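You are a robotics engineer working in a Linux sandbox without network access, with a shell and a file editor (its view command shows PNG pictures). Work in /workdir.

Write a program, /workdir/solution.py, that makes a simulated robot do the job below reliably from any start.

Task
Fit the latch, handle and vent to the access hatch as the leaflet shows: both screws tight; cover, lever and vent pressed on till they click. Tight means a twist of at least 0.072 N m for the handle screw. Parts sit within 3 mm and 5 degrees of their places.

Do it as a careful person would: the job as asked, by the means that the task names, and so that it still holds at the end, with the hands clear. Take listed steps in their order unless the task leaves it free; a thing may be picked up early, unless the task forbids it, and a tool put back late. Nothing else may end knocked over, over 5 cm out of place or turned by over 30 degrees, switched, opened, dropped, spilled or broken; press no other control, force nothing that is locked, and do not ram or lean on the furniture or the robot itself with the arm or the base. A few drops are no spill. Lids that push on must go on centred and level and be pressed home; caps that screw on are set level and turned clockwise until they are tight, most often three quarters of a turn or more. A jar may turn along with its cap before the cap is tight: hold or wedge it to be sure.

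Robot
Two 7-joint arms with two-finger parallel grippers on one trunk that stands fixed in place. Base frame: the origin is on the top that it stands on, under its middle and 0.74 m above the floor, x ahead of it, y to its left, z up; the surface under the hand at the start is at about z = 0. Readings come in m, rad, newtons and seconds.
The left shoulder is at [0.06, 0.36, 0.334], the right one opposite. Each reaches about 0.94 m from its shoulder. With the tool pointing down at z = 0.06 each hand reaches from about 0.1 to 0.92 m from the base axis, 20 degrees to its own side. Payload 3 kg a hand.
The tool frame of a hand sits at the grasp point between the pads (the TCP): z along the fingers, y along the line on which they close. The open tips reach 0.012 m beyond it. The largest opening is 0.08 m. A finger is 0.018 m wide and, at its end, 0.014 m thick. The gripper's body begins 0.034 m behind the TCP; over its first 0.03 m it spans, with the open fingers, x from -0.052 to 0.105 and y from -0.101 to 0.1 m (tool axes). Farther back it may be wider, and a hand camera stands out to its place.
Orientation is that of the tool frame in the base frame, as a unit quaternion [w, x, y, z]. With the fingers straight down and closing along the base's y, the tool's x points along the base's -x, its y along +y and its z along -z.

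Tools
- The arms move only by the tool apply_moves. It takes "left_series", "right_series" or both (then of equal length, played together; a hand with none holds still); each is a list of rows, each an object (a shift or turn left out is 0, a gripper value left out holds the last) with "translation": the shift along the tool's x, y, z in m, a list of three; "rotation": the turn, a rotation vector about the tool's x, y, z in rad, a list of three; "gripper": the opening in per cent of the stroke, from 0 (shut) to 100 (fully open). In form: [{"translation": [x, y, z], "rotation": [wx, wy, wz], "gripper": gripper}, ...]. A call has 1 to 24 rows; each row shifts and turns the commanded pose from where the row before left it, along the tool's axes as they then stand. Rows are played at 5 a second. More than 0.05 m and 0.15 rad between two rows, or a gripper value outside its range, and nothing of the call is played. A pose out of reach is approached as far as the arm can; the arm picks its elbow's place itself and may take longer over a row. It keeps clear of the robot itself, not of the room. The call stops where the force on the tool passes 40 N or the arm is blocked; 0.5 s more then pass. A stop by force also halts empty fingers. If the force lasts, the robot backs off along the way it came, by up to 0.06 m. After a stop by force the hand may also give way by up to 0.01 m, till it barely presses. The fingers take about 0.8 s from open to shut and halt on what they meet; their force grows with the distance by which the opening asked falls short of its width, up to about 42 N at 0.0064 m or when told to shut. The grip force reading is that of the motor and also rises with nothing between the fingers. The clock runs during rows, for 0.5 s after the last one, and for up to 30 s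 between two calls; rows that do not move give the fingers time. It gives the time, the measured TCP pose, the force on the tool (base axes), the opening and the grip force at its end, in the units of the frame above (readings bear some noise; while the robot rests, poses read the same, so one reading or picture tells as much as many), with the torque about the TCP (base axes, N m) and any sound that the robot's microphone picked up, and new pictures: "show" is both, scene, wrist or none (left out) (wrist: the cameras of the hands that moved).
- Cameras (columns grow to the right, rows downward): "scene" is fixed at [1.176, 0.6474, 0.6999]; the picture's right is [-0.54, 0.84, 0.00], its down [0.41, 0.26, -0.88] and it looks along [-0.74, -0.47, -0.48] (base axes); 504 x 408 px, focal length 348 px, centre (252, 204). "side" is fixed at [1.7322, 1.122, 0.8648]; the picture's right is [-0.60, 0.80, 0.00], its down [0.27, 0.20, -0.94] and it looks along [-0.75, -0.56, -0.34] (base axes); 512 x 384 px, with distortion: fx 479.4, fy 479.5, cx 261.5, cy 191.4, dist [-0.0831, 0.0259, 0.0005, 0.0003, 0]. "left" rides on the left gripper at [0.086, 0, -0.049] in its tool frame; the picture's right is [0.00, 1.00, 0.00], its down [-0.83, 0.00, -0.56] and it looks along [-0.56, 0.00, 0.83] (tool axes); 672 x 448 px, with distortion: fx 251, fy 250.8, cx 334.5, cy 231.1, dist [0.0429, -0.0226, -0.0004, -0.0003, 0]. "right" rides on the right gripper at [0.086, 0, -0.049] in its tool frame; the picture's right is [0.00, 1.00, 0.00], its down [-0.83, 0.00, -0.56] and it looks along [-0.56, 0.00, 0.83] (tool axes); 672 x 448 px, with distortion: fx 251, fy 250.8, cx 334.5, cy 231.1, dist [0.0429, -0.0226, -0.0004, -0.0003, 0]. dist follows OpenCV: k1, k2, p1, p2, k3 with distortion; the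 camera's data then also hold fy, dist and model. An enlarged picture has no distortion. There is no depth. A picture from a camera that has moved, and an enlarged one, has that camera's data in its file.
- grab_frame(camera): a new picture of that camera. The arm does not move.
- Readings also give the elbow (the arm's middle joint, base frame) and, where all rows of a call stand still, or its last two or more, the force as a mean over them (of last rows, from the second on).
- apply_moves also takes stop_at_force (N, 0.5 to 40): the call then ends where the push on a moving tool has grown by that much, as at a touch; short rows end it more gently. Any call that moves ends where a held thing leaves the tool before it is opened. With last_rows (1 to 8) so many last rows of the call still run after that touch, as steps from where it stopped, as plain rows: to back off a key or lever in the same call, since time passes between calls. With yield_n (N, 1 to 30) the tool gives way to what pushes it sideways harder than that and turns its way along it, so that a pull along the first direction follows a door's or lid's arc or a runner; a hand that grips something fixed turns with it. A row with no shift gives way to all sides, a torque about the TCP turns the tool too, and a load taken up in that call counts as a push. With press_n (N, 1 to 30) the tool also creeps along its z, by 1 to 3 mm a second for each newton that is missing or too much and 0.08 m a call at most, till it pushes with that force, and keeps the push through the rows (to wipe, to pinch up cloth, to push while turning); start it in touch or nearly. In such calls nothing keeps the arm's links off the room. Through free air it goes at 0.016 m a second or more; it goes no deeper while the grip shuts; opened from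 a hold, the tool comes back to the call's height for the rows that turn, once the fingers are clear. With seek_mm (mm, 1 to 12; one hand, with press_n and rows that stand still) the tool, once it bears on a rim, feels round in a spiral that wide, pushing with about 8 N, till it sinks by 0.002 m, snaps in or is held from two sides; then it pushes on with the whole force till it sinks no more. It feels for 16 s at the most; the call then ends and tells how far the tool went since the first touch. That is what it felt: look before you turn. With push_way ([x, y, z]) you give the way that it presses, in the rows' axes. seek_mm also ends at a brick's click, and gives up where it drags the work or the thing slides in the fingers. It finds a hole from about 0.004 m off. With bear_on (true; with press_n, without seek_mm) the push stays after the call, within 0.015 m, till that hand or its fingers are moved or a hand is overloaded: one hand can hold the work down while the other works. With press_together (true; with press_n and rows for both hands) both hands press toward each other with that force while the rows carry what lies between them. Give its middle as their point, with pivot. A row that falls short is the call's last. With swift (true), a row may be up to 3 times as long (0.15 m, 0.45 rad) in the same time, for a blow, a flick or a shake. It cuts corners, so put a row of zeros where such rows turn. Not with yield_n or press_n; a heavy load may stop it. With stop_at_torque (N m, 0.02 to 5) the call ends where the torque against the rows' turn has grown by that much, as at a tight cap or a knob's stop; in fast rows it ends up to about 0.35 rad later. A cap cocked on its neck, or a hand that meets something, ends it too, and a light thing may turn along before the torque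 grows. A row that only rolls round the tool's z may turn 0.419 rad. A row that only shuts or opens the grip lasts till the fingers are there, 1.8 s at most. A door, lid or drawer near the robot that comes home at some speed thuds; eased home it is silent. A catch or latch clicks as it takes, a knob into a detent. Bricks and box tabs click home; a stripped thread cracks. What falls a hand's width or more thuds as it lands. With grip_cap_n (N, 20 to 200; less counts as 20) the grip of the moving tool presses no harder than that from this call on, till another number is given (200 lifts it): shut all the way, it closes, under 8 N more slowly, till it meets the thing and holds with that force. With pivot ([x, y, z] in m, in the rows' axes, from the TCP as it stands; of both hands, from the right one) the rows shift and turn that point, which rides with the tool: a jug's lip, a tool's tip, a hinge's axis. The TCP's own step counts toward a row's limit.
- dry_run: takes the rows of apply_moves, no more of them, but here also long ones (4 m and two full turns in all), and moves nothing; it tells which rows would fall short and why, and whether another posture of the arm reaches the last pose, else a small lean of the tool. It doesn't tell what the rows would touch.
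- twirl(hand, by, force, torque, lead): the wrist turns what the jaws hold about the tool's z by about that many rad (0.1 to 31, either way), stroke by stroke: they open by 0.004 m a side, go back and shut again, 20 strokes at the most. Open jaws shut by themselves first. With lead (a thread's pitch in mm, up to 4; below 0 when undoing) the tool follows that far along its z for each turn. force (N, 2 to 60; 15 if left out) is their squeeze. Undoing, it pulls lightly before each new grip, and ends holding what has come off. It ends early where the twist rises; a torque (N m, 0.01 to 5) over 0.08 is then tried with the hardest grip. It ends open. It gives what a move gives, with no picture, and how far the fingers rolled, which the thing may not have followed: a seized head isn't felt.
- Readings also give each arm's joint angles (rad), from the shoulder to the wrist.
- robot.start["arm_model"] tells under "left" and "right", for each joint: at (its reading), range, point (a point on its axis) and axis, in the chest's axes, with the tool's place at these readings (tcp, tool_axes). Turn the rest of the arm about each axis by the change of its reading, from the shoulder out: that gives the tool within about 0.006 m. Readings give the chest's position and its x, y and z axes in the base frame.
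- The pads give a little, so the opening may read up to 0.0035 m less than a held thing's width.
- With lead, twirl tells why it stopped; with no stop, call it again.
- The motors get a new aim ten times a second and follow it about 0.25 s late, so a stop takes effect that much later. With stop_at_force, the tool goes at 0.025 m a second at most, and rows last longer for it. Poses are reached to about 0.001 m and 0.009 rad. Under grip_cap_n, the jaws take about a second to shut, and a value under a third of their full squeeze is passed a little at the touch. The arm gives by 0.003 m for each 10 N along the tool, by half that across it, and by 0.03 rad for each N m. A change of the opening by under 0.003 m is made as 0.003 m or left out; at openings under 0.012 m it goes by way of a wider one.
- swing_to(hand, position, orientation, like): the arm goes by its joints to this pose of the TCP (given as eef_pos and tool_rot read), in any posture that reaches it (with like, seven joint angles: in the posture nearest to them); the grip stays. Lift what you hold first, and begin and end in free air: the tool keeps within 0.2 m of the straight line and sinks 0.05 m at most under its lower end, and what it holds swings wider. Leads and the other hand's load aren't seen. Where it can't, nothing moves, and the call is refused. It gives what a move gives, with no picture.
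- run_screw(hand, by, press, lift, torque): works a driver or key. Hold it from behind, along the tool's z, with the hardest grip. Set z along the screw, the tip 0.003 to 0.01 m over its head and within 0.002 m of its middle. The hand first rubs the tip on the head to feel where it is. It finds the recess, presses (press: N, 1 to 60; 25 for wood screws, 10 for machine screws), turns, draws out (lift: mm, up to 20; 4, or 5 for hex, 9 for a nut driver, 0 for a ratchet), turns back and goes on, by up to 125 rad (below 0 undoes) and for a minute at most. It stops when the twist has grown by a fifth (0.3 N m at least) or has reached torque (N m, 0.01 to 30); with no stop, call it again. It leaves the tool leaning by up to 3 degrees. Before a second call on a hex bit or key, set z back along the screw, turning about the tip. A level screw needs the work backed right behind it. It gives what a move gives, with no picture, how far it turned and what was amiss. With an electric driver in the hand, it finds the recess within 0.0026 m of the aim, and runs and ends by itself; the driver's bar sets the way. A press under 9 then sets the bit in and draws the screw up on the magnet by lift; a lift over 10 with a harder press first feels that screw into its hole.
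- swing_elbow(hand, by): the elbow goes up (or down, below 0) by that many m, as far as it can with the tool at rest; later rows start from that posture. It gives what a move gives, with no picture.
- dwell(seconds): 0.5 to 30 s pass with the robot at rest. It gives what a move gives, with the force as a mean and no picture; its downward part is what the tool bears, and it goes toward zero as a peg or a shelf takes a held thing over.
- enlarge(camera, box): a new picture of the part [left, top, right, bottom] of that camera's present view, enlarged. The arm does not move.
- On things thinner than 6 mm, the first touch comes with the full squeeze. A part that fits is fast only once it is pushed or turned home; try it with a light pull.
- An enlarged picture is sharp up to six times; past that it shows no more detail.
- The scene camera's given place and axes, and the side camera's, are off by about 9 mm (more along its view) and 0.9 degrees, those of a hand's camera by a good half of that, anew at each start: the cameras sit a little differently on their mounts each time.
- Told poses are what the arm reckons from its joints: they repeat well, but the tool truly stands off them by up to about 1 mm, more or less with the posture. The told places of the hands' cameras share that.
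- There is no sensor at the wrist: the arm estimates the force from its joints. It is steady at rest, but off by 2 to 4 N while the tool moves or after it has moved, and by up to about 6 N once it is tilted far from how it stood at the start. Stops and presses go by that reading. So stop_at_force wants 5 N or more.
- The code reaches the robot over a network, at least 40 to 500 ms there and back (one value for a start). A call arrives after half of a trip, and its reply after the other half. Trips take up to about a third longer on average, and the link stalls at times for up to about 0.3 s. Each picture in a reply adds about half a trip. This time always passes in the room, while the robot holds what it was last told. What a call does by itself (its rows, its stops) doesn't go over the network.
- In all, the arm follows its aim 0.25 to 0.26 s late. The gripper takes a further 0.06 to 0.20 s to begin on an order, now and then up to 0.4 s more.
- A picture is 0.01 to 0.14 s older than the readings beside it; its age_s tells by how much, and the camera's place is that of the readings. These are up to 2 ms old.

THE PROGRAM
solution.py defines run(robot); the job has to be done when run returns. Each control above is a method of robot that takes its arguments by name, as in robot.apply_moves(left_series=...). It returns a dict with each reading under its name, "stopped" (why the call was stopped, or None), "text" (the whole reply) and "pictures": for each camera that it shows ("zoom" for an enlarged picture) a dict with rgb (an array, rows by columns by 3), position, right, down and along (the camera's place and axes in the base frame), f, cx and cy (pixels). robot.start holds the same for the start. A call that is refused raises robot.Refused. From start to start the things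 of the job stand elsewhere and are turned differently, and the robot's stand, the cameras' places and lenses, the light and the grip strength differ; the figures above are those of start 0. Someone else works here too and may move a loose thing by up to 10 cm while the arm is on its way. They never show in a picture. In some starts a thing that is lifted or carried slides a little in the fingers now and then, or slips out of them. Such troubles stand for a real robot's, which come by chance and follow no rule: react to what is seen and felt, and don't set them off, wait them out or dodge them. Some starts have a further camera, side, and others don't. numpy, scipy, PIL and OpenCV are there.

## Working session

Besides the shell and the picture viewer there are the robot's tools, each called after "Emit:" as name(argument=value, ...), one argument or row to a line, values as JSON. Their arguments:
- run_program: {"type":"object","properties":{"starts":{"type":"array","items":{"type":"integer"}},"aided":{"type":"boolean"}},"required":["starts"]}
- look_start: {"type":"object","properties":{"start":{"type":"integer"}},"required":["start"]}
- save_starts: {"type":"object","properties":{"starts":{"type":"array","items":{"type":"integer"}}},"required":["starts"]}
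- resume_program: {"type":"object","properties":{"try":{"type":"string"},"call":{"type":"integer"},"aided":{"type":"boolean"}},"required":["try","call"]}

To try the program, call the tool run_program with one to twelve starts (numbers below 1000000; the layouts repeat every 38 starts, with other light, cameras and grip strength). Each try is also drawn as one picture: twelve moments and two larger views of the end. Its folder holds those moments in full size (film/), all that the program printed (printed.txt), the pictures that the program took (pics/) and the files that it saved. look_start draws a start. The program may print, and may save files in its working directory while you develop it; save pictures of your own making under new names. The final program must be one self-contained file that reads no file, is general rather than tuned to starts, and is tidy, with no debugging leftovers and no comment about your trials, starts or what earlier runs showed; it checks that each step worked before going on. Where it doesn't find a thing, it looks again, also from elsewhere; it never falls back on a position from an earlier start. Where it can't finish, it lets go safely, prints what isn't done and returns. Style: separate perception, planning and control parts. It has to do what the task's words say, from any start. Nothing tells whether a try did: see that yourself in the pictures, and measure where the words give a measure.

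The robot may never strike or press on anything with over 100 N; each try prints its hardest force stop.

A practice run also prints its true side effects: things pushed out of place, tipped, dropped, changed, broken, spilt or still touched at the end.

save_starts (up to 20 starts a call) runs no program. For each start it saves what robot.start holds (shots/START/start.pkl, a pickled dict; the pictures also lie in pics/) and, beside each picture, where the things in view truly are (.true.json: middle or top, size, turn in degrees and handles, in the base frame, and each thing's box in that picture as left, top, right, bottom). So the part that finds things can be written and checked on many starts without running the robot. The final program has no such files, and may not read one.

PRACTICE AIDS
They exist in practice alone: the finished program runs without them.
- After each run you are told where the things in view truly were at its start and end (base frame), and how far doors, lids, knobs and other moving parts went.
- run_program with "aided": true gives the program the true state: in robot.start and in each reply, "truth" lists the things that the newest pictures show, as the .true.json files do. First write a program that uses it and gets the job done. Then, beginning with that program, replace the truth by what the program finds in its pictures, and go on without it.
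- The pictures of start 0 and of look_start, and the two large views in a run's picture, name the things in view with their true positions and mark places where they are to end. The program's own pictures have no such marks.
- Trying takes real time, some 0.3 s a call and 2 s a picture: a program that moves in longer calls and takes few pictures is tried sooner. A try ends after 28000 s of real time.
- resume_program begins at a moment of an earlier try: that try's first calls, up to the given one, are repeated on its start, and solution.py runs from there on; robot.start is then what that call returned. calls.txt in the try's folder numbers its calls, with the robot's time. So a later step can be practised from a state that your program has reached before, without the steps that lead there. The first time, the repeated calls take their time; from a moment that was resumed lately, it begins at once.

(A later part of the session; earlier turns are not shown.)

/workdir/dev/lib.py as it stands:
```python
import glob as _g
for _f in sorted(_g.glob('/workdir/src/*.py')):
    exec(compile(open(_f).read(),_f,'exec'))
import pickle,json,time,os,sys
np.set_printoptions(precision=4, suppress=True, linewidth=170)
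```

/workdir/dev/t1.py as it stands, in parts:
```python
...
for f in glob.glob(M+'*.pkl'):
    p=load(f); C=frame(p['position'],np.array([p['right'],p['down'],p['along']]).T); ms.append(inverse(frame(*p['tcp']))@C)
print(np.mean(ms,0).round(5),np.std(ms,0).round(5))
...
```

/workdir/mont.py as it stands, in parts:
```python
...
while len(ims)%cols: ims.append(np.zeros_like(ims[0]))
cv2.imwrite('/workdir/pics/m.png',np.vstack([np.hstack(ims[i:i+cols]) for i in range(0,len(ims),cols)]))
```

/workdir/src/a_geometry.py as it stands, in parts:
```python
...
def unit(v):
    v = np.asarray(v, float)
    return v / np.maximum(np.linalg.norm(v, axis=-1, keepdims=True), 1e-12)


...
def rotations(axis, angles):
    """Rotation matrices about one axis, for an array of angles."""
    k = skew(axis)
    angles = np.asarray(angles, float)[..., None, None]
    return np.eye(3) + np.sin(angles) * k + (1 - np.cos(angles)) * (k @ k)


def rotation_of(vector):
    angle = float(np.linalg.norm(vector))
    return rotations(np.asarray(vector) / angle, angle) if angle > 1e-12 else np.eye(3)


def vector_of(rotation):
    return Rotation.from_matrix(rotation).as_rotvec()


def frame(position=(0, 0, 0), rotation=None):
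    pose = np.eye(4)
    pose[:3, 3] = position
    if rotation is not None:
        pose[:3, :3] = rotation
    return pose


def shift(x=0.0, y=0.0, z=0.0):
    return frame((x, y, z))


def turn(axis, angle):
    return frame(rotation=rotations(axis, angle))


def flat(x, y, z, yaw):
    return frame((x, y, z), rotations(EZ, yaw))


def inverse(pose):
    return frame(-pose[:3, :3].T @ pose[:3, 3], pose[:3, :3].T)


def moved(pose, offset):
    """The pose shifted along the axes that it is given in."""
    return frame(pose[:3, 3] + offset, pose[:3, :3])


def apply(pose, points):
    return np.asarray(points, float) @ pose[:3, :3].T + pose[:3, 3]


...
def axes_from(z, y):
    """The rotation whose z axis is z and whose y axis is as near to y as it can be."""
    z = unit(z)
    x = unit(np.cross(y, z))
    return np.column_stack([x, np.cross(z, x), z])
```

```bash
cd /workdir; cat > src/b_models.py <<'E'


# ======================================================================================
# Models of the things (all sizes in this part are given in millimetres)
# ======================================================================================

class Shape:
    """A thing's solids, for clearance and hiding, and points along its edges, for matching pictures.

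    An edge point has a tangent, the normals of the two faces that meet there, the radius to which
    the edge is rounded, and the direction in which the picture is known to be darker (or zeros).
    """

    def __init__(self, spacing=2.0):
        self.spacing = spacing * MM
        self.solids = []
        self.edges = np.zeros((0, 16))

    def add_edges(self, points, tangents, first, second, radius=0.0, darker=(0, 0, 0)):
        columns = [np.broadcast_to(c, points.shape) for c in (points, tangents, first, second, darker)]
        self.edges = np.vstack([self.edges, np.column_stack(columns + [np.full(len(points), radius)])])

    def add_line(self, a, b, first, second, radius=0.0, darker=(0, 0, 0)):
        count = max(2, round(np.linalg.norm(b - a) / self.spacing))
        points = a + np.outer((np.arange(count) + 0.5) / count, b - a)
        self.add_edges(points, unit(b - a), first, second, radius, darker)

    def circle(self, pose, radius):
        count = max(12, round(2 * math.pi * radius / self.spacing))
        outward = rotations(EZ, np.arange(count) * 2 * math.pi / count)[:, :, 0] @ pose[:3, :3].T
        return pose[:3, 3] + radius * outward, np.cross(pose[:3, 2], outward), outward

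    def box(self, xs, ys, zs, radius=0.0, drawn=True, rotation=None):
        low, high = np.array([xs, ys, zs]).T * MM
        pose, half = frame((low + high) / 2, rotation), (high - low) / 2
        self.solids.append((False, pose, half))
        core = half - radius * MM
        for i, j, k in ((0, 1, 2), (1, 2, 0), (2, 0, 1)) if drawn else ():
            for first, second in itertools.product((pose[:3, j], -pose[:3, j]), (pose[:3, k], -pose[:3, k])):
                middle, along = pose[:3, 3] + first * core[j] + second * core[k], pose[:3, i] * core[i]
                self.add_line(middle - along, middle + along, first, second, radius * MM)
        return self

    def cylinder(self, diameter, zs, centre=(0, 0), radius=0.0, rims=(-1, 1), drawn=True):
        size, half = diameter * MM / 2, (zs[1] - zs[0]) * MM / 2
        pose = shift(centre[0] * MM, centre[1] * MM, (zs[0] + zs[1]) * MM / 2)
        self.solids.append((True, pose, np.array([size, size, half])))
        if drawn:
            along = EZ * (half - radius * MM)
            for end in rims:
                points, tangents, outward = self.circle(moved(pose, end * along), size - radius * MM)
                self.add_edges(points, tangents, outward, end * EZ, radius * MM)
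            for first, second in itertools.product((EX, -EX), (EY, -EY)):
                self.add_line(pose[:3, 3] - along, pose[:3, 3] + along, first, second, size)
        return self

    def ring(self, centre, diameter, up=1, dark=1):
        """A circle on a level face; dark is 1 where it is darker inside, -1 where outside."""
        points, tangents, outward = self.circle(frame(np.array(centre) * MM), diameter * MM / 2)
        self.add_edges(points, tangents, up * EZ, up * EZ, darker=-dark * outward)
        return self

    def square(self, centre, size, normal=EZ, dark=1):
        axes = axes_from(normal, EY if abs(normal[2]) else EZ)
        centre, (u, v) = np.array(centre) * MM, (axes[:, :2] * np.array(size) * MM / 2).T
        for out, along in ((u, v), (-u, v), (v, u), (-v, u)):
            self.add_line(centre + out - along, centre + out + along, normal, normal, darker=-dark * unit(out))
        return self

    def finish(self):
        """Drops the edges that lie inside or against another solid."""
        points, _, first, second, _, radius = self.columns()
        surface = points + unit(first + second) * (radius[:, None] + 0.2 * MM)
        buried = np.zeros(len(points), bool)
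        for is_round, pose, half in self.solids:
            buried |= is_inside(is_round, half, apply(inverse(pose), surface))
        self.edges = self.edges[~buried | np.all(first == second, 1)]
        return self

    def columns(self):
        e = self.edges
        return e[:, 0:3], e[:, 3:6], e[:, 6:9], e[:, 9:12], e[:, 12:15], e[:, 15]

    def placed(self, pose):
        return [(is_round, pose @ own, half) for is_round, own, half in self.solids]

    def corners(self):
        """Points that span the thing's convex hull."""
        signs = np.array(list(itertools.product((-1, 1), repeat=3)))
        rim = rotations(EZ, np.arange(16) * math.pi / 8)[:, :, 0]
        return np.vstack([apply(pose, (np.vstack([rim + EZ, rim - EZ]) if is_round else signs) * half)
                          for is_round, pose, half in self.solids])


def is_inside(is_round, half, points):
    inside = np.all(np.abs(points) <= half, -1)
    return inside & (np.hypot(points[..., 0], points[..., 1]) <= half[0]) if is_round else inside
E
cat > src/c_perception.py <<'E'


# ======================================================================================
# Perception: pictures and model matching
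# ======================================================================================

class Picture:
    """A picture without distortion. Its true place is the told one times the mount's error."""

    def __init__(self, data, mount=None):
        self.rgb = np.ascontiguousarray(data["rgb"])
        self.focal, self.centre = data["f"], np.array([data["cx"], data["cy"]])
        if "dist" in data:
            matrix = np.array([[data["f"], 0, data["cx"]], [0, data["fy"], data["cy"]], [0, 0, 1]])
            plain = np.array([[data["f"], 0, data["cx"]], [0, data["f"], data["cy"]], [0, 0, 1]])
            self.rgb = cv2.undistort(self.rgb, matrix, np.array(data["dist"], float), None, plain)
        self.centre = self.centre - 0.5
        axes = Rotation.from_matrix(np.column_stack([data["right"], data["down"], data["along"]])).as_matrix()
        self.told = frame(data["position"], axes)
        self.mount = np.eye(4) if mount is None else mount
        self.size = np.array(self.rgb.shape[1::-1])
        self.in_the_way = []
        self.tones = cv2.GaussianBlur(tones_of(self.rgb), (0, 0), 0.7)

    @property
    def pose(self):
        return self.told @ self.mount

    def project(self, points, pose=None):
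        local = apply(inverse(self.pose if pose is None else pose), points)
        depth = np.maximum(local[..., 2], 1e-3)
        return self.centre + self.focal * local[..., :2] / depth[..., None], depth

    def shows(self, pixels, margin=3):
        return np.all((pixels > margin) & (pixels < self.size - 1 - margin), -1)

    def ray(self, pixels):
        pixels = np.asarray(pixels, float)
        local = np.concatenate([(pixels - self.centre) / self.focal, np.ones(pixels.shape[:-1] + (1,))], -1)
        return unit(local) @ self.pose[:3, :3].T


def tones_of(rgb):
    """Brightness and two hues on a logarithmic scale, so that steps do not depend on the light."""
    log = np.log(rgb.astype(np.float32) + 12)
    mixing = np.array([[0.3, 0.5, 0.2], [1, 0, -1], [-0.5, 1, -0.5]], np.float32)
    return log @ mixing.T


def sample(image, pixels):
    """The image's values at an array of pixels (..., 2)."""
    shape = pixels.shape[:-1]
    points = pixels.reshape(-1, 2).astype(np.float32)
    width = 1024
    padded = np.zeros((-(-max(len(points), 1) // width) * width, 2), np.float32)
    padded[:len(points)] = points
    values = cv2.remap(image, padded.reshape(-1, width, 2), None, cv2.INTER_LINEAR, borderMode=cv2.BORDER_REPLICATE)
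    return values.reshape((-1,) + image.shape[2:])[:len(points)].reshape(shape + image.shape[2:])


def hidden(points, eye, solids, grow=0.0):
    """Which points are hidden from the eye. A solid does not hide what lies in or on it."""
    blocked = np.zeros(len(points), bool)
    if not len(points):
        return blocked
    middle = points.mean(0)
    spread = np.linalg.norm(points - middle, axis=1).max()
    sight = eye - middle
    for is_round, pose, half in solids:
        offset = pose[:3, 3] - middle
        nearest = np.clip(offset @ sight / (sight @ sight), 0, 1) * sight
        if np.linalg.norm(offset - nearest) > spread + np.linalg.norm(half) + grow:
            continue
        start = (points - pose[:3, 3]) @ pose[:3, :3]
        way = (eye - points) @ pose[:3, :3]
        way[np.abs(way) < 1e-9] = 1e-9
        size = half + grow
        ends = np.sort([(-size - start) / way, (size - start) / way], 0)
        enter, leave = ends[0].max(1), ends[1].min(1)
        if is_round:
            a, b = np.sum(way[:, :2] ** 2, 1), np.sum(start[:, :2] * way[:, :2], 1)
            root = np.sqrt(np.maximum(b * b - a * (np.sum(start[:, :2] ** 2, 1) - size[0] ** 2), 0))
            enter, leave = np.maximum(enter, (-b - root) / a), np.minimum(leave, (-b + root) / a)
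        crossing = (enter < leave) & (leave > 0) & (enter < 1)
        blocked |= crossing if grow > 0 else crossing & ~is_inside(is_round, half + 0.3 * MM, start)
    return blocked


def visible_edges(shape, eye):
    """The edge points seen from an eye in the shape's frame: points, tangents, darker sides, weights."""
    points, tangents, first, second, darker, radius = shape.columns()
    sight = unit(eye - points)
    facing_first, facing_second = np.sum(sight * first, 1), np.sum(sight * second, 1)
    outline = facing_first * facing_second < 0
    across = unit(np.cross(tangents, sight))
    across *= np.sign(np.sum(across * (first + second), 1))[:, None]
    points = points + radius[:, None] * np.where(outline[:, None], across, unit(first + second))
    crease = np.select([radius < 1.1 * MM, radius < 2.2 * MM], [1.0, 0.3], 0.0)
    weights = np.where(outline, 1.0, crease * (facing_first > 0.12) * (facing_second > 0))
    weights = weights * np.linalg.norm(np.cross(tangents, sight), axis=1)
    keep = weights > 0.05
    keep[keep] = ~hidden(points[keep], eye, shape.solids)
    return points[keep], tangents[keep], darker[keep], weights[keep]


class EdgeMatches:
    """For each edge point of a shape that a picture shows, the picture's edges near it."""

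    FAINT = 0.022

    def __init__(self, picture, camera, shape, pose, reach, blockers):
        eye = camera[:3, 3]
        points, tangents, darker, weights = visible_edges(shape, apply(inverse(pose), eye))
        points, tangents, darker = apply(pose, points), tangents @ pose[:3, :3].T, darker @ pose[:3, :3].T
        pixels, depth = picture.project(points, camera)
        keep = picture.shows(pixels)
        keep[keep] = ~hidden(points[keep], eye, blockers)
        keep[keep] = ~hidden(points[keep], eye, picture.in_the_way, 0.8 * MM)
        self.share = weights[keep].sum() / max(weights.sum(), 1e-9)
        self.points, self.weights, self.pixels = points[keep], weights[keep], pixels[keep]
        self.scale = picture.focal / (np.median(depth[keep]) if keep.any() else 1.0)
        along = unit(picture.project(self.points + tangents[keep] * 1e-4, camera)[0] - self.pixels)
        self.normals = along[:, ::-1] * (-1, 1)
        toward_dark = picture.project(self.points + darker[keep] * 1e-4, camera)[0] - self.pixels
        polarity = np.sign(np.sum(toward_dark * self.normals, 1)) * np.any(darker[keep] != 0, 1)
        axial = -np.sum(self.normals * (self.pixels - picture.centre), 1) / picture.focal
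        self.slopes = np.column_stack([self.normals, axial]) @ camera[:3, :3].T * (picture.focal / depth[keep])[:, None]
        self.find_edges(picture, along, polarity, max(reach * self.scale, 3.0),
                        np.clip(shape.spacing * self.scale / 4, 0.7, 3.0))

    def find_edges(self, picture, along, polarity, reach, width):
        steps = np.arange(-math.ceil(reach) - 2, math.ceil(reach) + 3, dtype=float)
        lines = self.pixels[:, None] + steps[:, None] * self.normals[:, None]
        profile = sum(sample(picture.tones, lines + side * width * along[:, None]) for side in (-1, 0, 1)) / 3
        slope = (profile[:, 2:] - profile[:, :-2]) / 2
        strength = np.linalg.norm(slope, axis=2)
        strength[slope[:, :, 0] * polarity[:, None] > 0] = 0
        before, peak, after = strength[:, :-2], strength[:, 1:-1], strength[:, 2:]
        is_peak = (peak > before) & (peak >= after) & picture.shows(lines[:, 2:-2], 1)
        self.offsets = steps[2:-2] + np.where(is_peak, (before - after) / np.minimum(
            2 * (before + after - 2 * peak), -1e-9), 0)
        self.strength = np.where(is_peak, peak, 0)
        self.belief = self.strength ** 2 / (self.strength ** 2 + self.FAINT ** 2)

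    def pull(self, expected, blur):
        """Where each point's edge most likely lies, and how sure that is."""
        near = self.belief * np.exp(-0.5 * ((self.offsets - expected[:, None]) / blur) ** 2)
        votes = near * np.sqrt(self.strength) + 1e-12
        best = near.max(1)
        return np.sum(votes * self.offsets, 1) / votes.sum(1), best / (best + 0.15)

    def support(self, blur):
        """The weighted count of the points that have an edge at their place, and of all points."""
        best = np.max(self.belief * np.exp(-0.5 * (self.offsets / blur) ** 2), 1)
        return float(best @ self.weights), float(self.weights.sum())


def twist_slopes(matches, pivot):
    """How the matches' pixels move with a shift and a turn about the pivot, in the pivot's axes."""
    axes = pivot[:3, :3]
    return np.hstack([matches.slopes @ axes, np.cross(matches.points - pivot[:3, 3], matches.slopes) @ axes])


def twisted(pivot, twist):
    """The motion that a twist about the pivot stands for."""
    return pivot @ frame(twist[:3], rotation_of(twist[3:])) @ inverse(pivot)


def spread(x, y, z, roll, pitch, yaw):
    """How far a pose may be off: three shifts in millimetres and three turns in degrees."""
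    return np.maximum([x * MM, y * MM, z * MM, roll * DEG, pitch * DEG, yaw * DEG], 1e-6)


class Fit:
    """Refines a shape's pose on pictures, and with mount_spread also the error of the camera's mount.

    The pose moves about the pivot, as far as its spread allows. Each place from which the
    pictures were taken may be off by what the arm's readings are.
    """

    ARM_ERROR = spread(0.4, 0.4, 0.4, 0.05, 0.05, 0.05)
    FINEST = 0.15 * MM

    def __init__(self, pictures, shape, pose, pose_spread, reach, blockers=(), pivot=None, mount_spread=None):
        self.pictures, self.shape, self.blockers, self.first_pose = pictures, shape, blockers, pose
        self.pivot = frame(apply(pose, shape.corners().mean(0))) if pivot is None else pivot
        places = [tuple(np.round(p.told[:3, 3] / (3 * MM))) for p in pictures]
        self.stations = [sorted(set(places)).index(place) for place in places]
        count = len(set(places))
        spreads = [pose_spread, np.full(6, 1e-6) if mount_spread is None else mount_spread]
        self.stiffness = np.concatenate(spreads + [self.ARM_ERROR if count > 1 else np.full(6, 1e-6)] * count) ** -2.0
        self.state = np.zeros(len(self.stiffness))
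        self.information = np.diag(self.stiffness)
        while reach > 0.5 * MM:
            self.improve(reach, reach / 2.5)
            reach /= 2.5
        self.improve(0.5 * MM, 0.4 * MM)
        final = self.matches(1 * MM)
        counts = np.array([m.support(max(1.0, 0.35 * MM * m.scale)) for m in final])
        self.score = counts[:, 0].sum() / max(counts[:, 1].sum(), 8)
        self.share = max(m.share for m in final)

    @property
    def pose(self):
        return twisted(self.pivot, self.state[:6]) @ self.first_pose

    @property
    def mount_change(self):
        return twisted(np.eye(4), self.state[6:12])

    def camera(self, index):
        own = self.state[12 + 6 * self.stations[index]:][:6]
        return self.pictures[index].pose @ self.mount_change @ twisted(np.eye(4), own)

    def matches(self, reach):
        return [EdgeMatches(p, self.camera(i), self.shape, self.pose, reach, self.blockers)
                for i, p in enumerate(self.pictures)]

    def improve(self, reach, next_reach):
        matches = self.matches(reach)
        slopes = []
        for i, m in enumerate(matches):
            rows = np.zeros((len(m.points), len(self.state)))
            rows[:, :6] = twist_slopes(m, moved(self.pivot, self.pivot[:3, :3] @ self.state[:3]))
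            rows[:, 6:12] = rows[:, 12 + 6 * self.stations[i]:][:, :6] = -twist_slopes(m, self.camera(i))
            slopes.append(rows)
        step = np.zeros(len(self.state))
        for blur in np.geomspace(reach / 2, max(next_reach / 2.5, self.FINEST), 5):
            self.information, pull = np.diag(self.stiffness), -self.stiffness * self.state
            for m, rows in zip(matches, slopes):
                width = max(blur * m.scale, 1.0)
                target, sure = m.pull(rows @ step, width)
                weights = sure * m.weights * min(1.0, 120 / max(m.weights.sum(), 1)) / (0.6 * width) ** 2
                self.information += rows.T @ (rows * weights[:, None])
                pull += rows.T @ (weights * target)
            step = np.linalg.solve(self.information, pull)
        self.state += step
E
cat > dev/vis.py <<'E'
from lib import *
def load(f): return pickle.load(open(f,'rb'))
def overlay(pic,shape,pose,camera=None,blockers=(),im=None,gain=1.5,col=(0,255,0)):
    if im is None: im=np.clip(pic.rgb[...,::-1]*gain,0,255).astype('u1').copy()
    m=EdgeMatches(pic,pic.pose if camera is None else camera,shape,pose,1*MM,blockers)
    for p in m.pixels: cv2.circle(im,(int(p[0]*16),int(p[1]*16)),16,col,-1,cv2.LINE_AA,4)
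    return im
def montage(ims,cols,sc=1.0,out='/workdir/pics/m.png',labels=None):
    h,w=ims[0].shape[:2]
    ims=[cv2.resize(i,(int(w*sc),int(h*sc)),interpolation=cv2.INTER_AREA if sc<1 else cv2.INTER_CUBIC) for i in ims]
    if labels:
        for i,l in zip(ims,labels): cv2.putText(i,str(l),(3,13),0,0.45,(0,255,255),1,cv2.LINE_AA)
    while len(ims)%cols: ims.append(np.zeros_like(ims[0]))
    cv2.imwrite(out,np.vstack([np.hstack(ims[i:i+cols]) for i in range(0,len(ims),cols)]))
def show(T): return (T[:3,3]*1000).round(2), (vector_of(T[:3,:3])/DEG).round(2)
E
cat > dev/dims.py <<'E'
# joint refinement of shape parameters, poses and the mount
from vis import *
def hatch(d):
    s=Shape(3); top=d['top']; sx,sy=d['sx'],d['sy']
    s.box((-d['w'],d['w']),(-d['l'],d['l']),(d['bot'],top))
    s.square((sx,sy,top),(d['rec'],d['rec'])); s.ring((sx,sy,top-d['dep']),d['bore'])
    for k in(-1,1): s.ring((sx+k*d['pitch'],sy,top-d['dep']),d['sh'])
    s.ring((d['vx'],d['vy'],top),d['vd']); s.square((sx,d['l'],d['mz']),(d['mw'],d['mh']),EY)
    return s.finish()
def latch(d):
    s=Shape(1.5)
    s.box((-d['w'],d['w']),(-d['tail'],d['back']),(0,d['h'])); s.box((-d['fw'],d['fw']),(d['back'],d['back']+d['ft']),(0,d['h']),radius=.3)
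    s.box((-d['bw'],d['bw']),(d['back']+d['ft']-2,d['bl']),(d['h']/2-d['bh'],d['h']/2+d['bh']),radius=2.3)
    s.square((0,0,d['h']),(d['sq'],d['sq']))
    return s.finish()
def plate(d):
    s=Shape(1.5).box((-d['w'],d['w']),(-d['w'],d['w']),(0,d['h'])).ring((0,0,d['h']),d['bore'])
    for k in(-1,1): s.ring((k*d['pitch'],0,d['h']),d['sh'])
    return s.finish()
def cover(d): return Shape(1.5).box((-d['w'],d['w']),(-d['w'],d['w']),(0,d['h']),radius=.4).ring((0,0,d['h']),d['bore']).finish()
def vent(d):
    s=Shape(2).cylinder(d['d'],(d['fz'],d['h'])).cylinder(d['sd'],(0,d['fz']))
    for i in range(8): s.ring((0,0,d['h']),d[f'r{i}'],dark=(-1)**i)
    return s.finish()
def cassette(d): return Shape(1.2).cylinder(d['d'],(0,d['h'])).ring((0,0,d['h']),d['b']).finish()
def screw(d): return Shape(.8).cylinder(d['hd'],(0,d['hh']),radius=.8).cylinder(d['sd'],(-d['l'],0),radius=.9,rims=(-1,)).finish()
def lever(d):
    return Shape(2).cylinder(d['d'],(0,d['h']),radius=1.5).box((0,d['l']),(-d['w'],d['w']),(d['b'],d['t']),radius=2.5).finish()
def block(d):
    s=Shape(2).box((-d['a'],d['b']),(-d['w'],d['w']),(0,d['h'])).ring((0,0,d['h']),d['d0']).ring((d['x1'],0,d['h']),d['d1']).ring((d['x2'],0,d['h']),d['d1'])
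    s.box((-d['s'],d['s']),(-d['s'],d['s']),(d['h']-3,d['top']),radius=.5)
    return s.finish()
def stand(d): return Shape(2).box((-d['a'],d['b']),(-d['w'],d['w']),(0,d['h']),radius=2.5).box((d['r0'],d['r1']),(-d['rw'],d['rw']),(d['h']-3,d['rh']),radius=2.5).finish()
def driver(d):
    s=Shape(3).box((-d['a'],d['a']),(-d['b'],d['b']),(0,d['h'])).ring((0,0,d['h']),d['hole'])
    s.box((-d['w'],d['w']),(-d['w2'],d['w2']),(d['z0'],d['z1']),radius=5).cylinder(d['sd'],(d['h']-2,92),rims=()).cylinder(d['cd'],(d['cz'],d['z0']+1),rims=())
    return s.finish()
SH=dict(hatch=(hatch,dict(w=125,l=95,bot=14,top=57,sx=-62,sy=45,rec=53.5,dep=3,bore=25.4,pitch=19.5,sh=5.8,vx=62,vy=-14,vd=45.5,mz=34.5,mw=22,mh=20.5)),
 latch=(latch,dict(w=9.8,tail=19,back=58,h=19,fw=28,ft=2.2,bw=7,bh=6,bl=71,sq=9.8)),
 plate=(plate,dict(w=26,h=10,bore=14,pitch=19.5,sh=6.6)),cover=(cover,dict(w=29.7,h=15,bore=15.6)),
 vent=(vent,dict(d=58,fz=12,h=21,sd=44,r0=45.3,r1=38.7,r2=33.6,r3=27.1,r4=21.9,r5=15.3,r6=10,r7=4.8)),
 cassette=(cassette,dict(d=23,h=10,b=14.4)),screw=(screw,dict(hd=9.4,hh=4,sd=5,l=22)),
 lever=(lever,dict(d=20,h=44,l=112,w=8,b=30,t=44)),block=(block,dict(a=14,b=101,w=19.5,h=19,d0=12,x1=43,x2=86,d1=6.4,s=4,top=76)),
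 stand=(stand,dict(a=15,b=105,w=15,h=8,r0=92,r1=104,rw=14,rh=41)),
 driver=(driver,dict(a=53,b=36,h=68,hole=10,w=21,w2=21,z0=114,z1=226,sd=7,cd=24,cz=94)))
def refine(name,pics,pose,sp,iters=3,reach=3*MM,blockers=(),fixed=(),quiet=False):
    fn,d=SH[name]; keys=[k for k in d if k not in fixed]
    for it in range(iters):
        f=Fit(pics,fn(d),pose,sp,reach if it==0 else 1.2*MM,blockers); pose=f.pose
        base=fn(d); rows=[];tg=[];ws=[]
        for i,m in enumerate(f.matches(1.5*MM)):
            if len(m.points)==0: continue
            eye=apply(inverse(pose),f.camera(i)[:3,3]); cols=[]
            for k in keys:
                d2=dict(d); d2[k]+=0.002; p2=apply(pose,visible_edges(fn(d2),eye)[0])
                j=np.argmin(np.linalg.norm(m.points[:,None]-p2[None],axis=2),1); dp=p2[j]-m.points; dp[np.linalg.norm(dp,axis=1)>1e-5]=0
                cols.append(np.sum(dp*m.slopes,1)/0.002)
            st=np.zeros((len(m.points),6*len(pics))); st[:,6*f.stations[i]:6*f.stations[i]+6]=-twist_slopes(m,f.camera(i))
            rows.append((m,np.hstack([np.array(cols).T,twist_slopes(m,f.pivot),st])))
        stiff=np.concatenate([np.full(len(keys),1.0),sp,np.tile(Fit.ARM_ERROR,len(pics))])**-2.; x=np.zeros(len(stiff))
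        x0=np.zeros(len(stiff)); x0[len(keys)+6:len(keys)+6+len(f.state)-12]=f.state[12:]
        for blur in (.8,.6,.4,.3,.2,.2) if it<2 else (.3,.2,.2):
            H=np.diag(stiff); g=-stiff*x0
            for m,J in rows:
                w=max(1,blur*MM*m.scale); t,s=m.pull(J@x,w); ww=s*m.weights/w**2; H+=J.T@(J*ww[:,None]); g+=J.T@(ww*t)
            x=np.linalg.solve(H,g)
        for k,v in zip(keys,x): d[k]+=v
        pose=twisted(f.pivot,x[len(keys):len(keys)+6])@pose
    f=Fit(pics,fn(d),pose,sp,1*MM,blockers); sd=np.sqrt(np.diag(np.linalg.inv(H)))
    if not quiet: print(name,'score %.2f'%f.score,show(f.pose),' '.join(f'{k}={d[k]:.2f}'+('?' if s>.25 else '') for k,s in zip(keys,sd)))
    return f
if __name__=='__main__':
    M='/workdir/runs/005_start12/my/'; mount=np.eye(4)
    import glob
    L=lambda *ns:[Picture(load(f),mount) for n in ns for f in sorted(glob.glob(M+n+'_?.pkl'))]
    pics=L('hatch','recess','mortise'); pose=flat(0.517,0.1085,0,-3*DEG)
    for it in range(3):
        f=Fit(pics,hatch(SH['hatch'][1]),pose,spread(5,5,0.3,0,0,2),8*MM if it==0 else 2*MM,mount_spread=spread(5,5,5,.5,.5,.5)); mount[:]=mount@f.mount_change; pose=f.pose
        print(show(mount),show(pose),f.score, (f.state[12:].reshape(-1,6)[:,:3]*1000).round(1).tolist())
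        f=refine('hatch',pics,pose,spread(1,1,0,0,0,1),fixed=('top',),reach=2*MM)
    ims=[overlay(pics[i],f.shape,f.pose,f.camera(i)) for i in (1,6)]; H=f.shape.placed(f.pose)
    sp=spread(3,3,0,0,0,3)
    for n,ns,pose,s in [('latch',['latch'],flat(.525,.288,0,220*DEG)@shift(y=-.026),sp),('plate',['plate'],flat(.737,.135,0,3*DEG),sp),('cover',['cover'],flat(.661,.26,0,-94*DEG),sp),
        ('vent',['vent'],flat(.792,.282,0,0),sp),('cassette',['cassette'],flat(.81,.22,0,0),sp),
        ('screw',['screw'],flat(.449,.242,.0035,-110*DEG)@turn(EY,84*DEG)@shift(z=.009),spread(2,2,.5,2,2,8)),
        ('lever',['lever'],flat(.283,.293,.012,0),spread(2,2,.5,0,0,1)),('block',['lever','spindle'],flat(.261,.212,0,0),sp),('stand',['lever'],flat(.283,.293,0,0),spread(.3,1,0,0,0,.2)),('driver',['driver'],flat(.293,.09,0,0),sp)]:
        pics=L(*ns); bl=H+(lev if n in('block','stand') else []); f=refine(n,pics,pose,s,blockers=bl,iters=4)
        if n=='lever': lev=f.shape.placed(f.pose)
        ims.append(overlay(pics[1],f.shape,f.pose,f.camera(1),bl))
    montage(ims,4,.72)
E
cd dev; time python3 dims.py
```

```text
(array([-2.87,  4.3 ,  5.39]), array([-0.1 ,  0.7 ,  0.03])) (array([519.61, 104.19,  -1.03]), array([-0.  ,  0.  , -2.89])) 0.6449674883315133 [[-2.4, 1.3, 1.6], [-1.1, 0.9, 0.2], [-1.9, 0.5, 1.0], [1.4, -0.8, -1.4], [1.5, -1.2, -1.6], [1.7, -1.2, -1.6], [0.2, 0.3, 0.2], [0.5, 0.3, 1.9]]
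hatch score 0.63 (array([519.87, 105.58,  -1.03]), array([ 0.  ,  0.  , -2.84])) w=125.32 l=94.92 bot=16.59 sx=-61.99 sy=42.21 rec=53.38 dep=2.39 bore=25.12 pitch=19.47 sh=5.60 vx=62.18 vy=-17.89 vd=44.94 mz=34.81 mw=21.71 mh=20.14
(array([-3.52,  2.66,  5.23]), array([-0.23,  0.77, -0.08])) (array([519.05, 105.88,  -1.43]), array([-0.  ,  0.  , -2.72])) 0.7182082528073271 [[0.8, -0.7, -0.8], [-1.3, 0.4, 0.6], [-1.4, 0.6, -0.1], [0.4, -0.2, -0.3], [0.5, -0.5, -0.4], [0.7, -0.4, -0.5], [-0.1, 0.4, 0.8], [0.2, 0.4, 0.8]]
hatch score 0.86 (array([518.82, 108.44,  -1.43]), array([ 0.  ,  0.  , -2.74])) w=124.95 l=95.33 bot=16.90 sx=-61.92 sy=38.67 rec=53.35 dep=2.41 bore=25.12 pitch=19.47 sh=5.56 vx=61.87 vy=-21.33 vd=44.77 mz=34.99 mw=21.58 mh=19.99
(array([-4.07,  1.52,  5.72]), array([-0.36,  0.63,  0.02])) (array([517.88, 107.01,  -1.67]), array([-0. ,  0. , -2.9])) 0.795308962189115 [[-0.1, -0.0, 0.2], [-0.4, 0.2, 0.2], [-0.1, 0.6, 0.2], [0.8, -0.4, -0.6], [-0.6, -0.0, -0.2], [-0.4, -0.0, -0.2], [0.3, 0.1, 0.4], [0.3, -0.3, 0.0]]
hatch score 0.91 (array([517.69, 108.41,  -1.67]), array([ 0. ,  0. , -2.9])) w=124.73 l=94.75 bot=17.04 sx=-61.81 sy=37.91 rec=53.26 dep=2.45 bore=25.09 pitch=19.44 sh=5.57 vx=61.82 vy=-21.95 vd=44.80 mz=35.06 mw=21.54 mh=19.92
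latch score 0.81 (array([509.63, 306.9 ,   0.  ]), array([   0.  ,    0.  , -139.76])) w=10.06 tail=18.96 back=57.44 h=18.15 fw=27.82 ft=1.87 bw=7.00? bh=6.00? bl=71.00? sq=9.65
plate score 0.74 (array([738.14, 135.21,   0.  ]), array([ 0.  , -0.  ,  2.79])) w=26.07 h=9.97 bore=13.32 pitch=19.59 sh=6.12
cover score 0.80 (array([661.22, 259.74,   0.  ]), array([  0.  ,  -0.  , -94.02])) w=29.49 h=14.70 bore=14.98
vent score 0.91 (array([791.82, 282.58,   0.  ]), array([ 0.  , -0.  ,  4.82])) d=57.72 fz=13.50 h=21.57 sd=39.79? r0=45.64 r1=39.58? r2=33.68 r3=27.88 r4=21.75 r5=15.95 r6=9.81 r7=4.99
cassette score 0.71 (array([810.18, 221.94,   0.  ]), array([ -0.  ,  -0.  , -12.72])) d=23.87 h=9.57 b=14.95
screw score 0.78 (array([447.5 , 233.69,   4.85]), array([ 78.59,  54.27, -87.22])) hd=9.17 hh=4.00? sd=4.65 l=22.00?
lever score 0.81 (array([283.35, 292.55,  12.  ]), array([-0.  , -0.  ,  0.08])) d=19.68 h=44.00? l=112.00? w=8.00? b=30.00? t=44.00?
block score 0.77 (array([259.46, 210.15,   0.  ]), array([-0.  , -0.  ,  0.02])) a=13.06 b=102.68 w=20.00 h=20.00 d0=12.51 x1=41.99 x2=85.26 d1=6.41 s=4.00? top=76.00?
stand score 0.00 (array([283., 293.,   0.]), array([0., 0., 0.])) a=15.00? b=105.00? w=15.00? h=8.00? r0=92.00? r1=104.00? rw=14.00? rh=41.00?
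driver score 0.88 (array([292.07,  87.95,   0.  ]), array([ 0.  , -0.  ,  0.08])) a=52.63 b=35.05 h=70.34 hole=10.89 w=21.00? w2=21.00? z0=114.00? z1=226.00? sd=7.05 cd=26.26? cz=94.00?
real	0m15.791s
user	0m16.779s
sys	0m0.947s
```

View /workdir/pics/m.png

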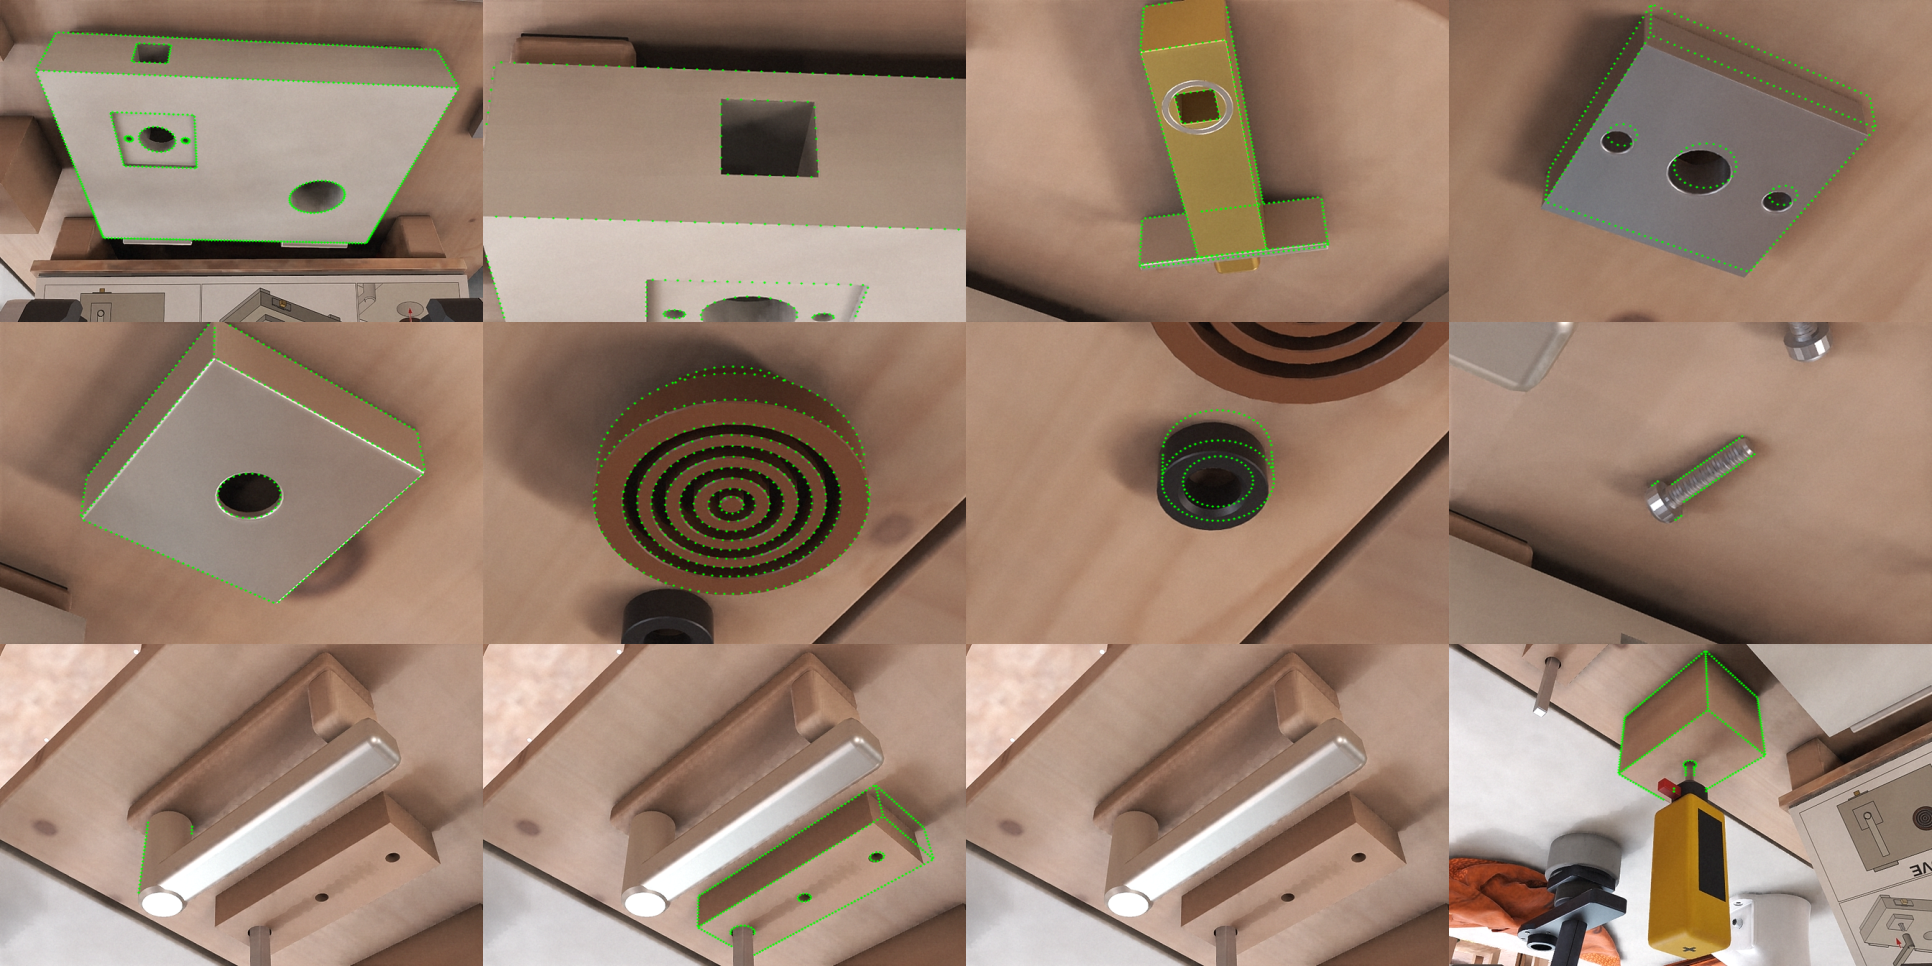

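```bash
cd /workdir; python3 - <<'E'
import re
s=open('src/b_models.py').read()
s=s.replace("""        self.edges = np.zeros((0, 16))
""","""        self.edges = np.zeros((0, 16))
        self.owners = []
""")
s=s.replace("""np.full(len(points), radius)])])
""","""np.full(len(points), radius)])])
        self.owners += [len(self.solids) - 1] * len(points)
""")
s=s.replace("""        for is_round, pose, half in self.solids:
            buried |= is_inside(is_round, half, apply(inverse(pose), surface))
""","""        for index, (is_round, pose, half) in enumerate(self.solids):
            buried |= is_inside(is_round, half, apply(inverse(pose), surface)) & (np.array(self.owners) != index)
""")
open('src/b_models.py','w').write(s)
s=open('dev/dims.py').read()
s=s.replace("dict(w=125,l=95,bot=14,top=57,sx=-62,sy=45,rec=53.5,dep=3,bore=25.4,pitch=19.5,sh=5.8,vx=62,vy=-14,vd=45.5,mz=34.5,mw=22,mh=20.5)","dict(w=125,l=95,bot=17,top=57,sx=-62,sy=38,rec=53.4,dep=2.5,bore=25.1,pitch=19.5,sh=5.6,vx=62,vy=-22,vd=45,mz=35,mw=21.6,mh=20)")
s=s.replace("spread(5,5,0.3,0,0,2)","spread(5,5,0,0,0,2)").replace("for it in range(3):\n        f=Fit(pics,hatch","for it in range(4):\n        f=Fit(pics,hatch")
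s=s.replace("flat(.449,.242,.0035,-110*DEG)@turn(EY,84*DEG)@shift(z=.009)","flat(.449,.242,.0035,-112*DEG)@turn(EY,84*DEG)@shift(z=.009)")
open('dev/dims.py','w').write(s)
E
cd dev; time python3 dims.py
```

```text
(array([-3.93,  1.78,  3.63]), array([-0.36,  0.6 ,  0.03])) (array([517.49, 108.81,  -0.  ]), array([-0.  ,  0.  , -2.93])) 0.9091347750019637 [[0.2, 0.2, 0.3], [0.1, 0.4, 0.3], [-0.3, 0.4, 0.1], [-0.1, -0.3, -0.3], [-0.1, -0.4, -0.3], [0.1, -0.4, -0.3], [-0.0, 0.2, 0.5], [0.0, -0.2, -0.2]]
hatch score 0.91 (array([517.47, 108.74,  -0.  ]), array([-0.  ,  0.  , -2.93])) w=125.05 l=95.02 bot=16.95 sx=-61.96 sy=38.00 rec=53.37 dep=2.46 bore=25.14 pitch=19.48 sh=5.58 vx=62.00 vy=-22.01 vd=44.92 mz=35.00 mw=21.59 mh=19.96
(array([-4.11,  1.8 ,  3.61]), array([-0.36,  0.63,  0.  ])) (array([517.51, 108.76,  -0.  ]), array([-0.  ,  0.  , -2.89])) 0.9095868633744992 [[0.2, 0.2, 0.3], [0.0, 0.4, 0.1], [-0.3, 0.3, -0.0], [-0.1, -0.3, -0.2], [-0.1, -0.4, -0.2], [0.1, -0.4, -0.2], [-0.0, 0.2, 0.3], [0.1, -0.1, -0.2]]
hatch score 0.91 (array([517.53, 108.73,  -0.  ]), array([-0.  ,  0.  , -2.88])) w=125.06 l=95.04 bot=16.95 sx=-61.97 sy=38.01 rec=53.38 dep=2.46 bore=25.15 pitch=19.48 sh=5.58 vx=62.01 vy=-22.01 vd=44.92 mz=35.00 mw=21.59 mh=19.96
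(array([-4.13,  1.8 ,  3.57]), array([-0.36,  0.64, -0.  ])) (array([517.52, 108.75,  -0.  ]), array([-0.  ,  0.  , -2.88])) 0.9096006407176974 [[0.2, 0.3, 0.3], [0.0, 0.4, 0.1], [-0.3, 0.3, -0.0], [-0.1, -0.3, -0.2], [-0.1, -0.4, -0.2], [0.1, -0.3, -0.2], [-0.0, 0.2, 0.3], [0.1, -0.1, -0.2]]
hatch score 0.91 (array([517.54, 108.72,  -0.  ]), array([-0.  ,  0.  , -2.88])) w=125.08 l=95.05 bot=16.94 sx=-61.98 sy=38.01 rec=53.38 dep=2.46 bore=25.15 pitch=19.49 sh=5.58 vx=62.02 vy=-22.02 vd=44.93 mz=35.00 mw=21.59 mh=19.96
(array([-4.14,  1.8 ,  3.53]), array([-0.36,  0.64, -0.  ])) (array([517.53, 108.74,  -0.  ]), array([-0.  ,  0.  , -2.88])) 0.9096143343033706 [[0.2, 0.3, 0.3], [0.0, 0.4, 0.1], [-0.2, 0.3, -0.0], [-0.1, -0.3, -0.2], [-0.1, -0.4, -0.2], [0.1, -0.3, -0.2], [-0.0, 0.2, 0.3], [0.1, -0.1, -0.2]]
hatch score 0.91 (array([517.54, 108.71,  -0.  ]), array([-0.  ,  0.  , -2.88])) w=125.10 l=95.07 bot=16.93 sx=-61.99 sy=38.02 rec=53.39 dep=2.46 bore=25.15 pitch=19.49 sh=5.58 vx=62.03 vy=-22.02 vd=44.94 mz=34.99 mw=21.60 mh=19.97
latch score 0.66 (array([509.99, 307.62,   0.  ]), array([   0.  ,    0.  , -139.78])) w=10.13 tail=19.09 back=57.94 h=18.42 fw=28.04 ft=2.89 bw=7.00 bh=6.47 bl=71.55 sq=9.75?
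plate score 0.74 (array([738.2 , 135.14,   0.  ]), array([ 0.  , -0.  ,  2.82])) w=26.32 h=10.15 bore=13.47 pitch=19.76 sh=6.20
cover score 0.63 (array([661.5 , 260.57,   0.  ]), array([  0.  ,  -0.  , -94.03])) w=29.79 h=14.98 bore=15.06
vent score 0.91 (array([791.98, 282.63,   0.  ]), array([ 0. , -0. ,  4.6])) d=58.14 fz=14.02? h=22.16? sd=39.42? r0=45.98 r1=40.07 r2=33.93 r3=28.09 r4=21.92 r5=16.07 r6=9.88 r7=5.03
cassette score 0.65 (array([810.51, 221.65,   0.  ]), array([ 0.  , -0.  , -2.51])) d=24.21 h=9.30 b=13.27
screw score 0.80 (array([447.32, 233.92,   6.11]), array([ 78.19,  53.49, -87.74])) hd=9.34 hh=3.59 sd=4.67 l=22.14
lever score 0.80 (array([282.95, 292.47,  14.94]), array([-0.  , -0.  ,  0.29])) d=19.87 h=43.33 l=111.53 w=8.34 b=29.59 t=42.93
block score 0.60 (array([258.94, 210.05,   0.  ]), array([-0.  ,  0.  , -0.01])) a=13.17 b=103.34 w=20.15 h=20.17 d0=12.60 x1=42.29 x2=84.77 d1=6.54 s=3.87 top=76.55
stand score 0.60 (array([282.34, 291.88,   0.  ]), array([0.  , 0.  , 0.04])) a=14.66? b=103.34? w=15.02 h=8.66 r0=92.08? r1=104.01? rw=14.63 rh=42.56?
driver score 0.84 (array([291.99,  88.9 ,   0.  ]), array([-0.  , -0.  ,  0.17])) a=52.95 b=35.05 h=70.70 hole=10.93 w=20.80 w2=20.65 z0=115.61 z1=227.32 sd=6.89 cd=26.31? cz=94.00?
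real	0m21.689s
user	0m23.101s
sys	0m1.206s
```

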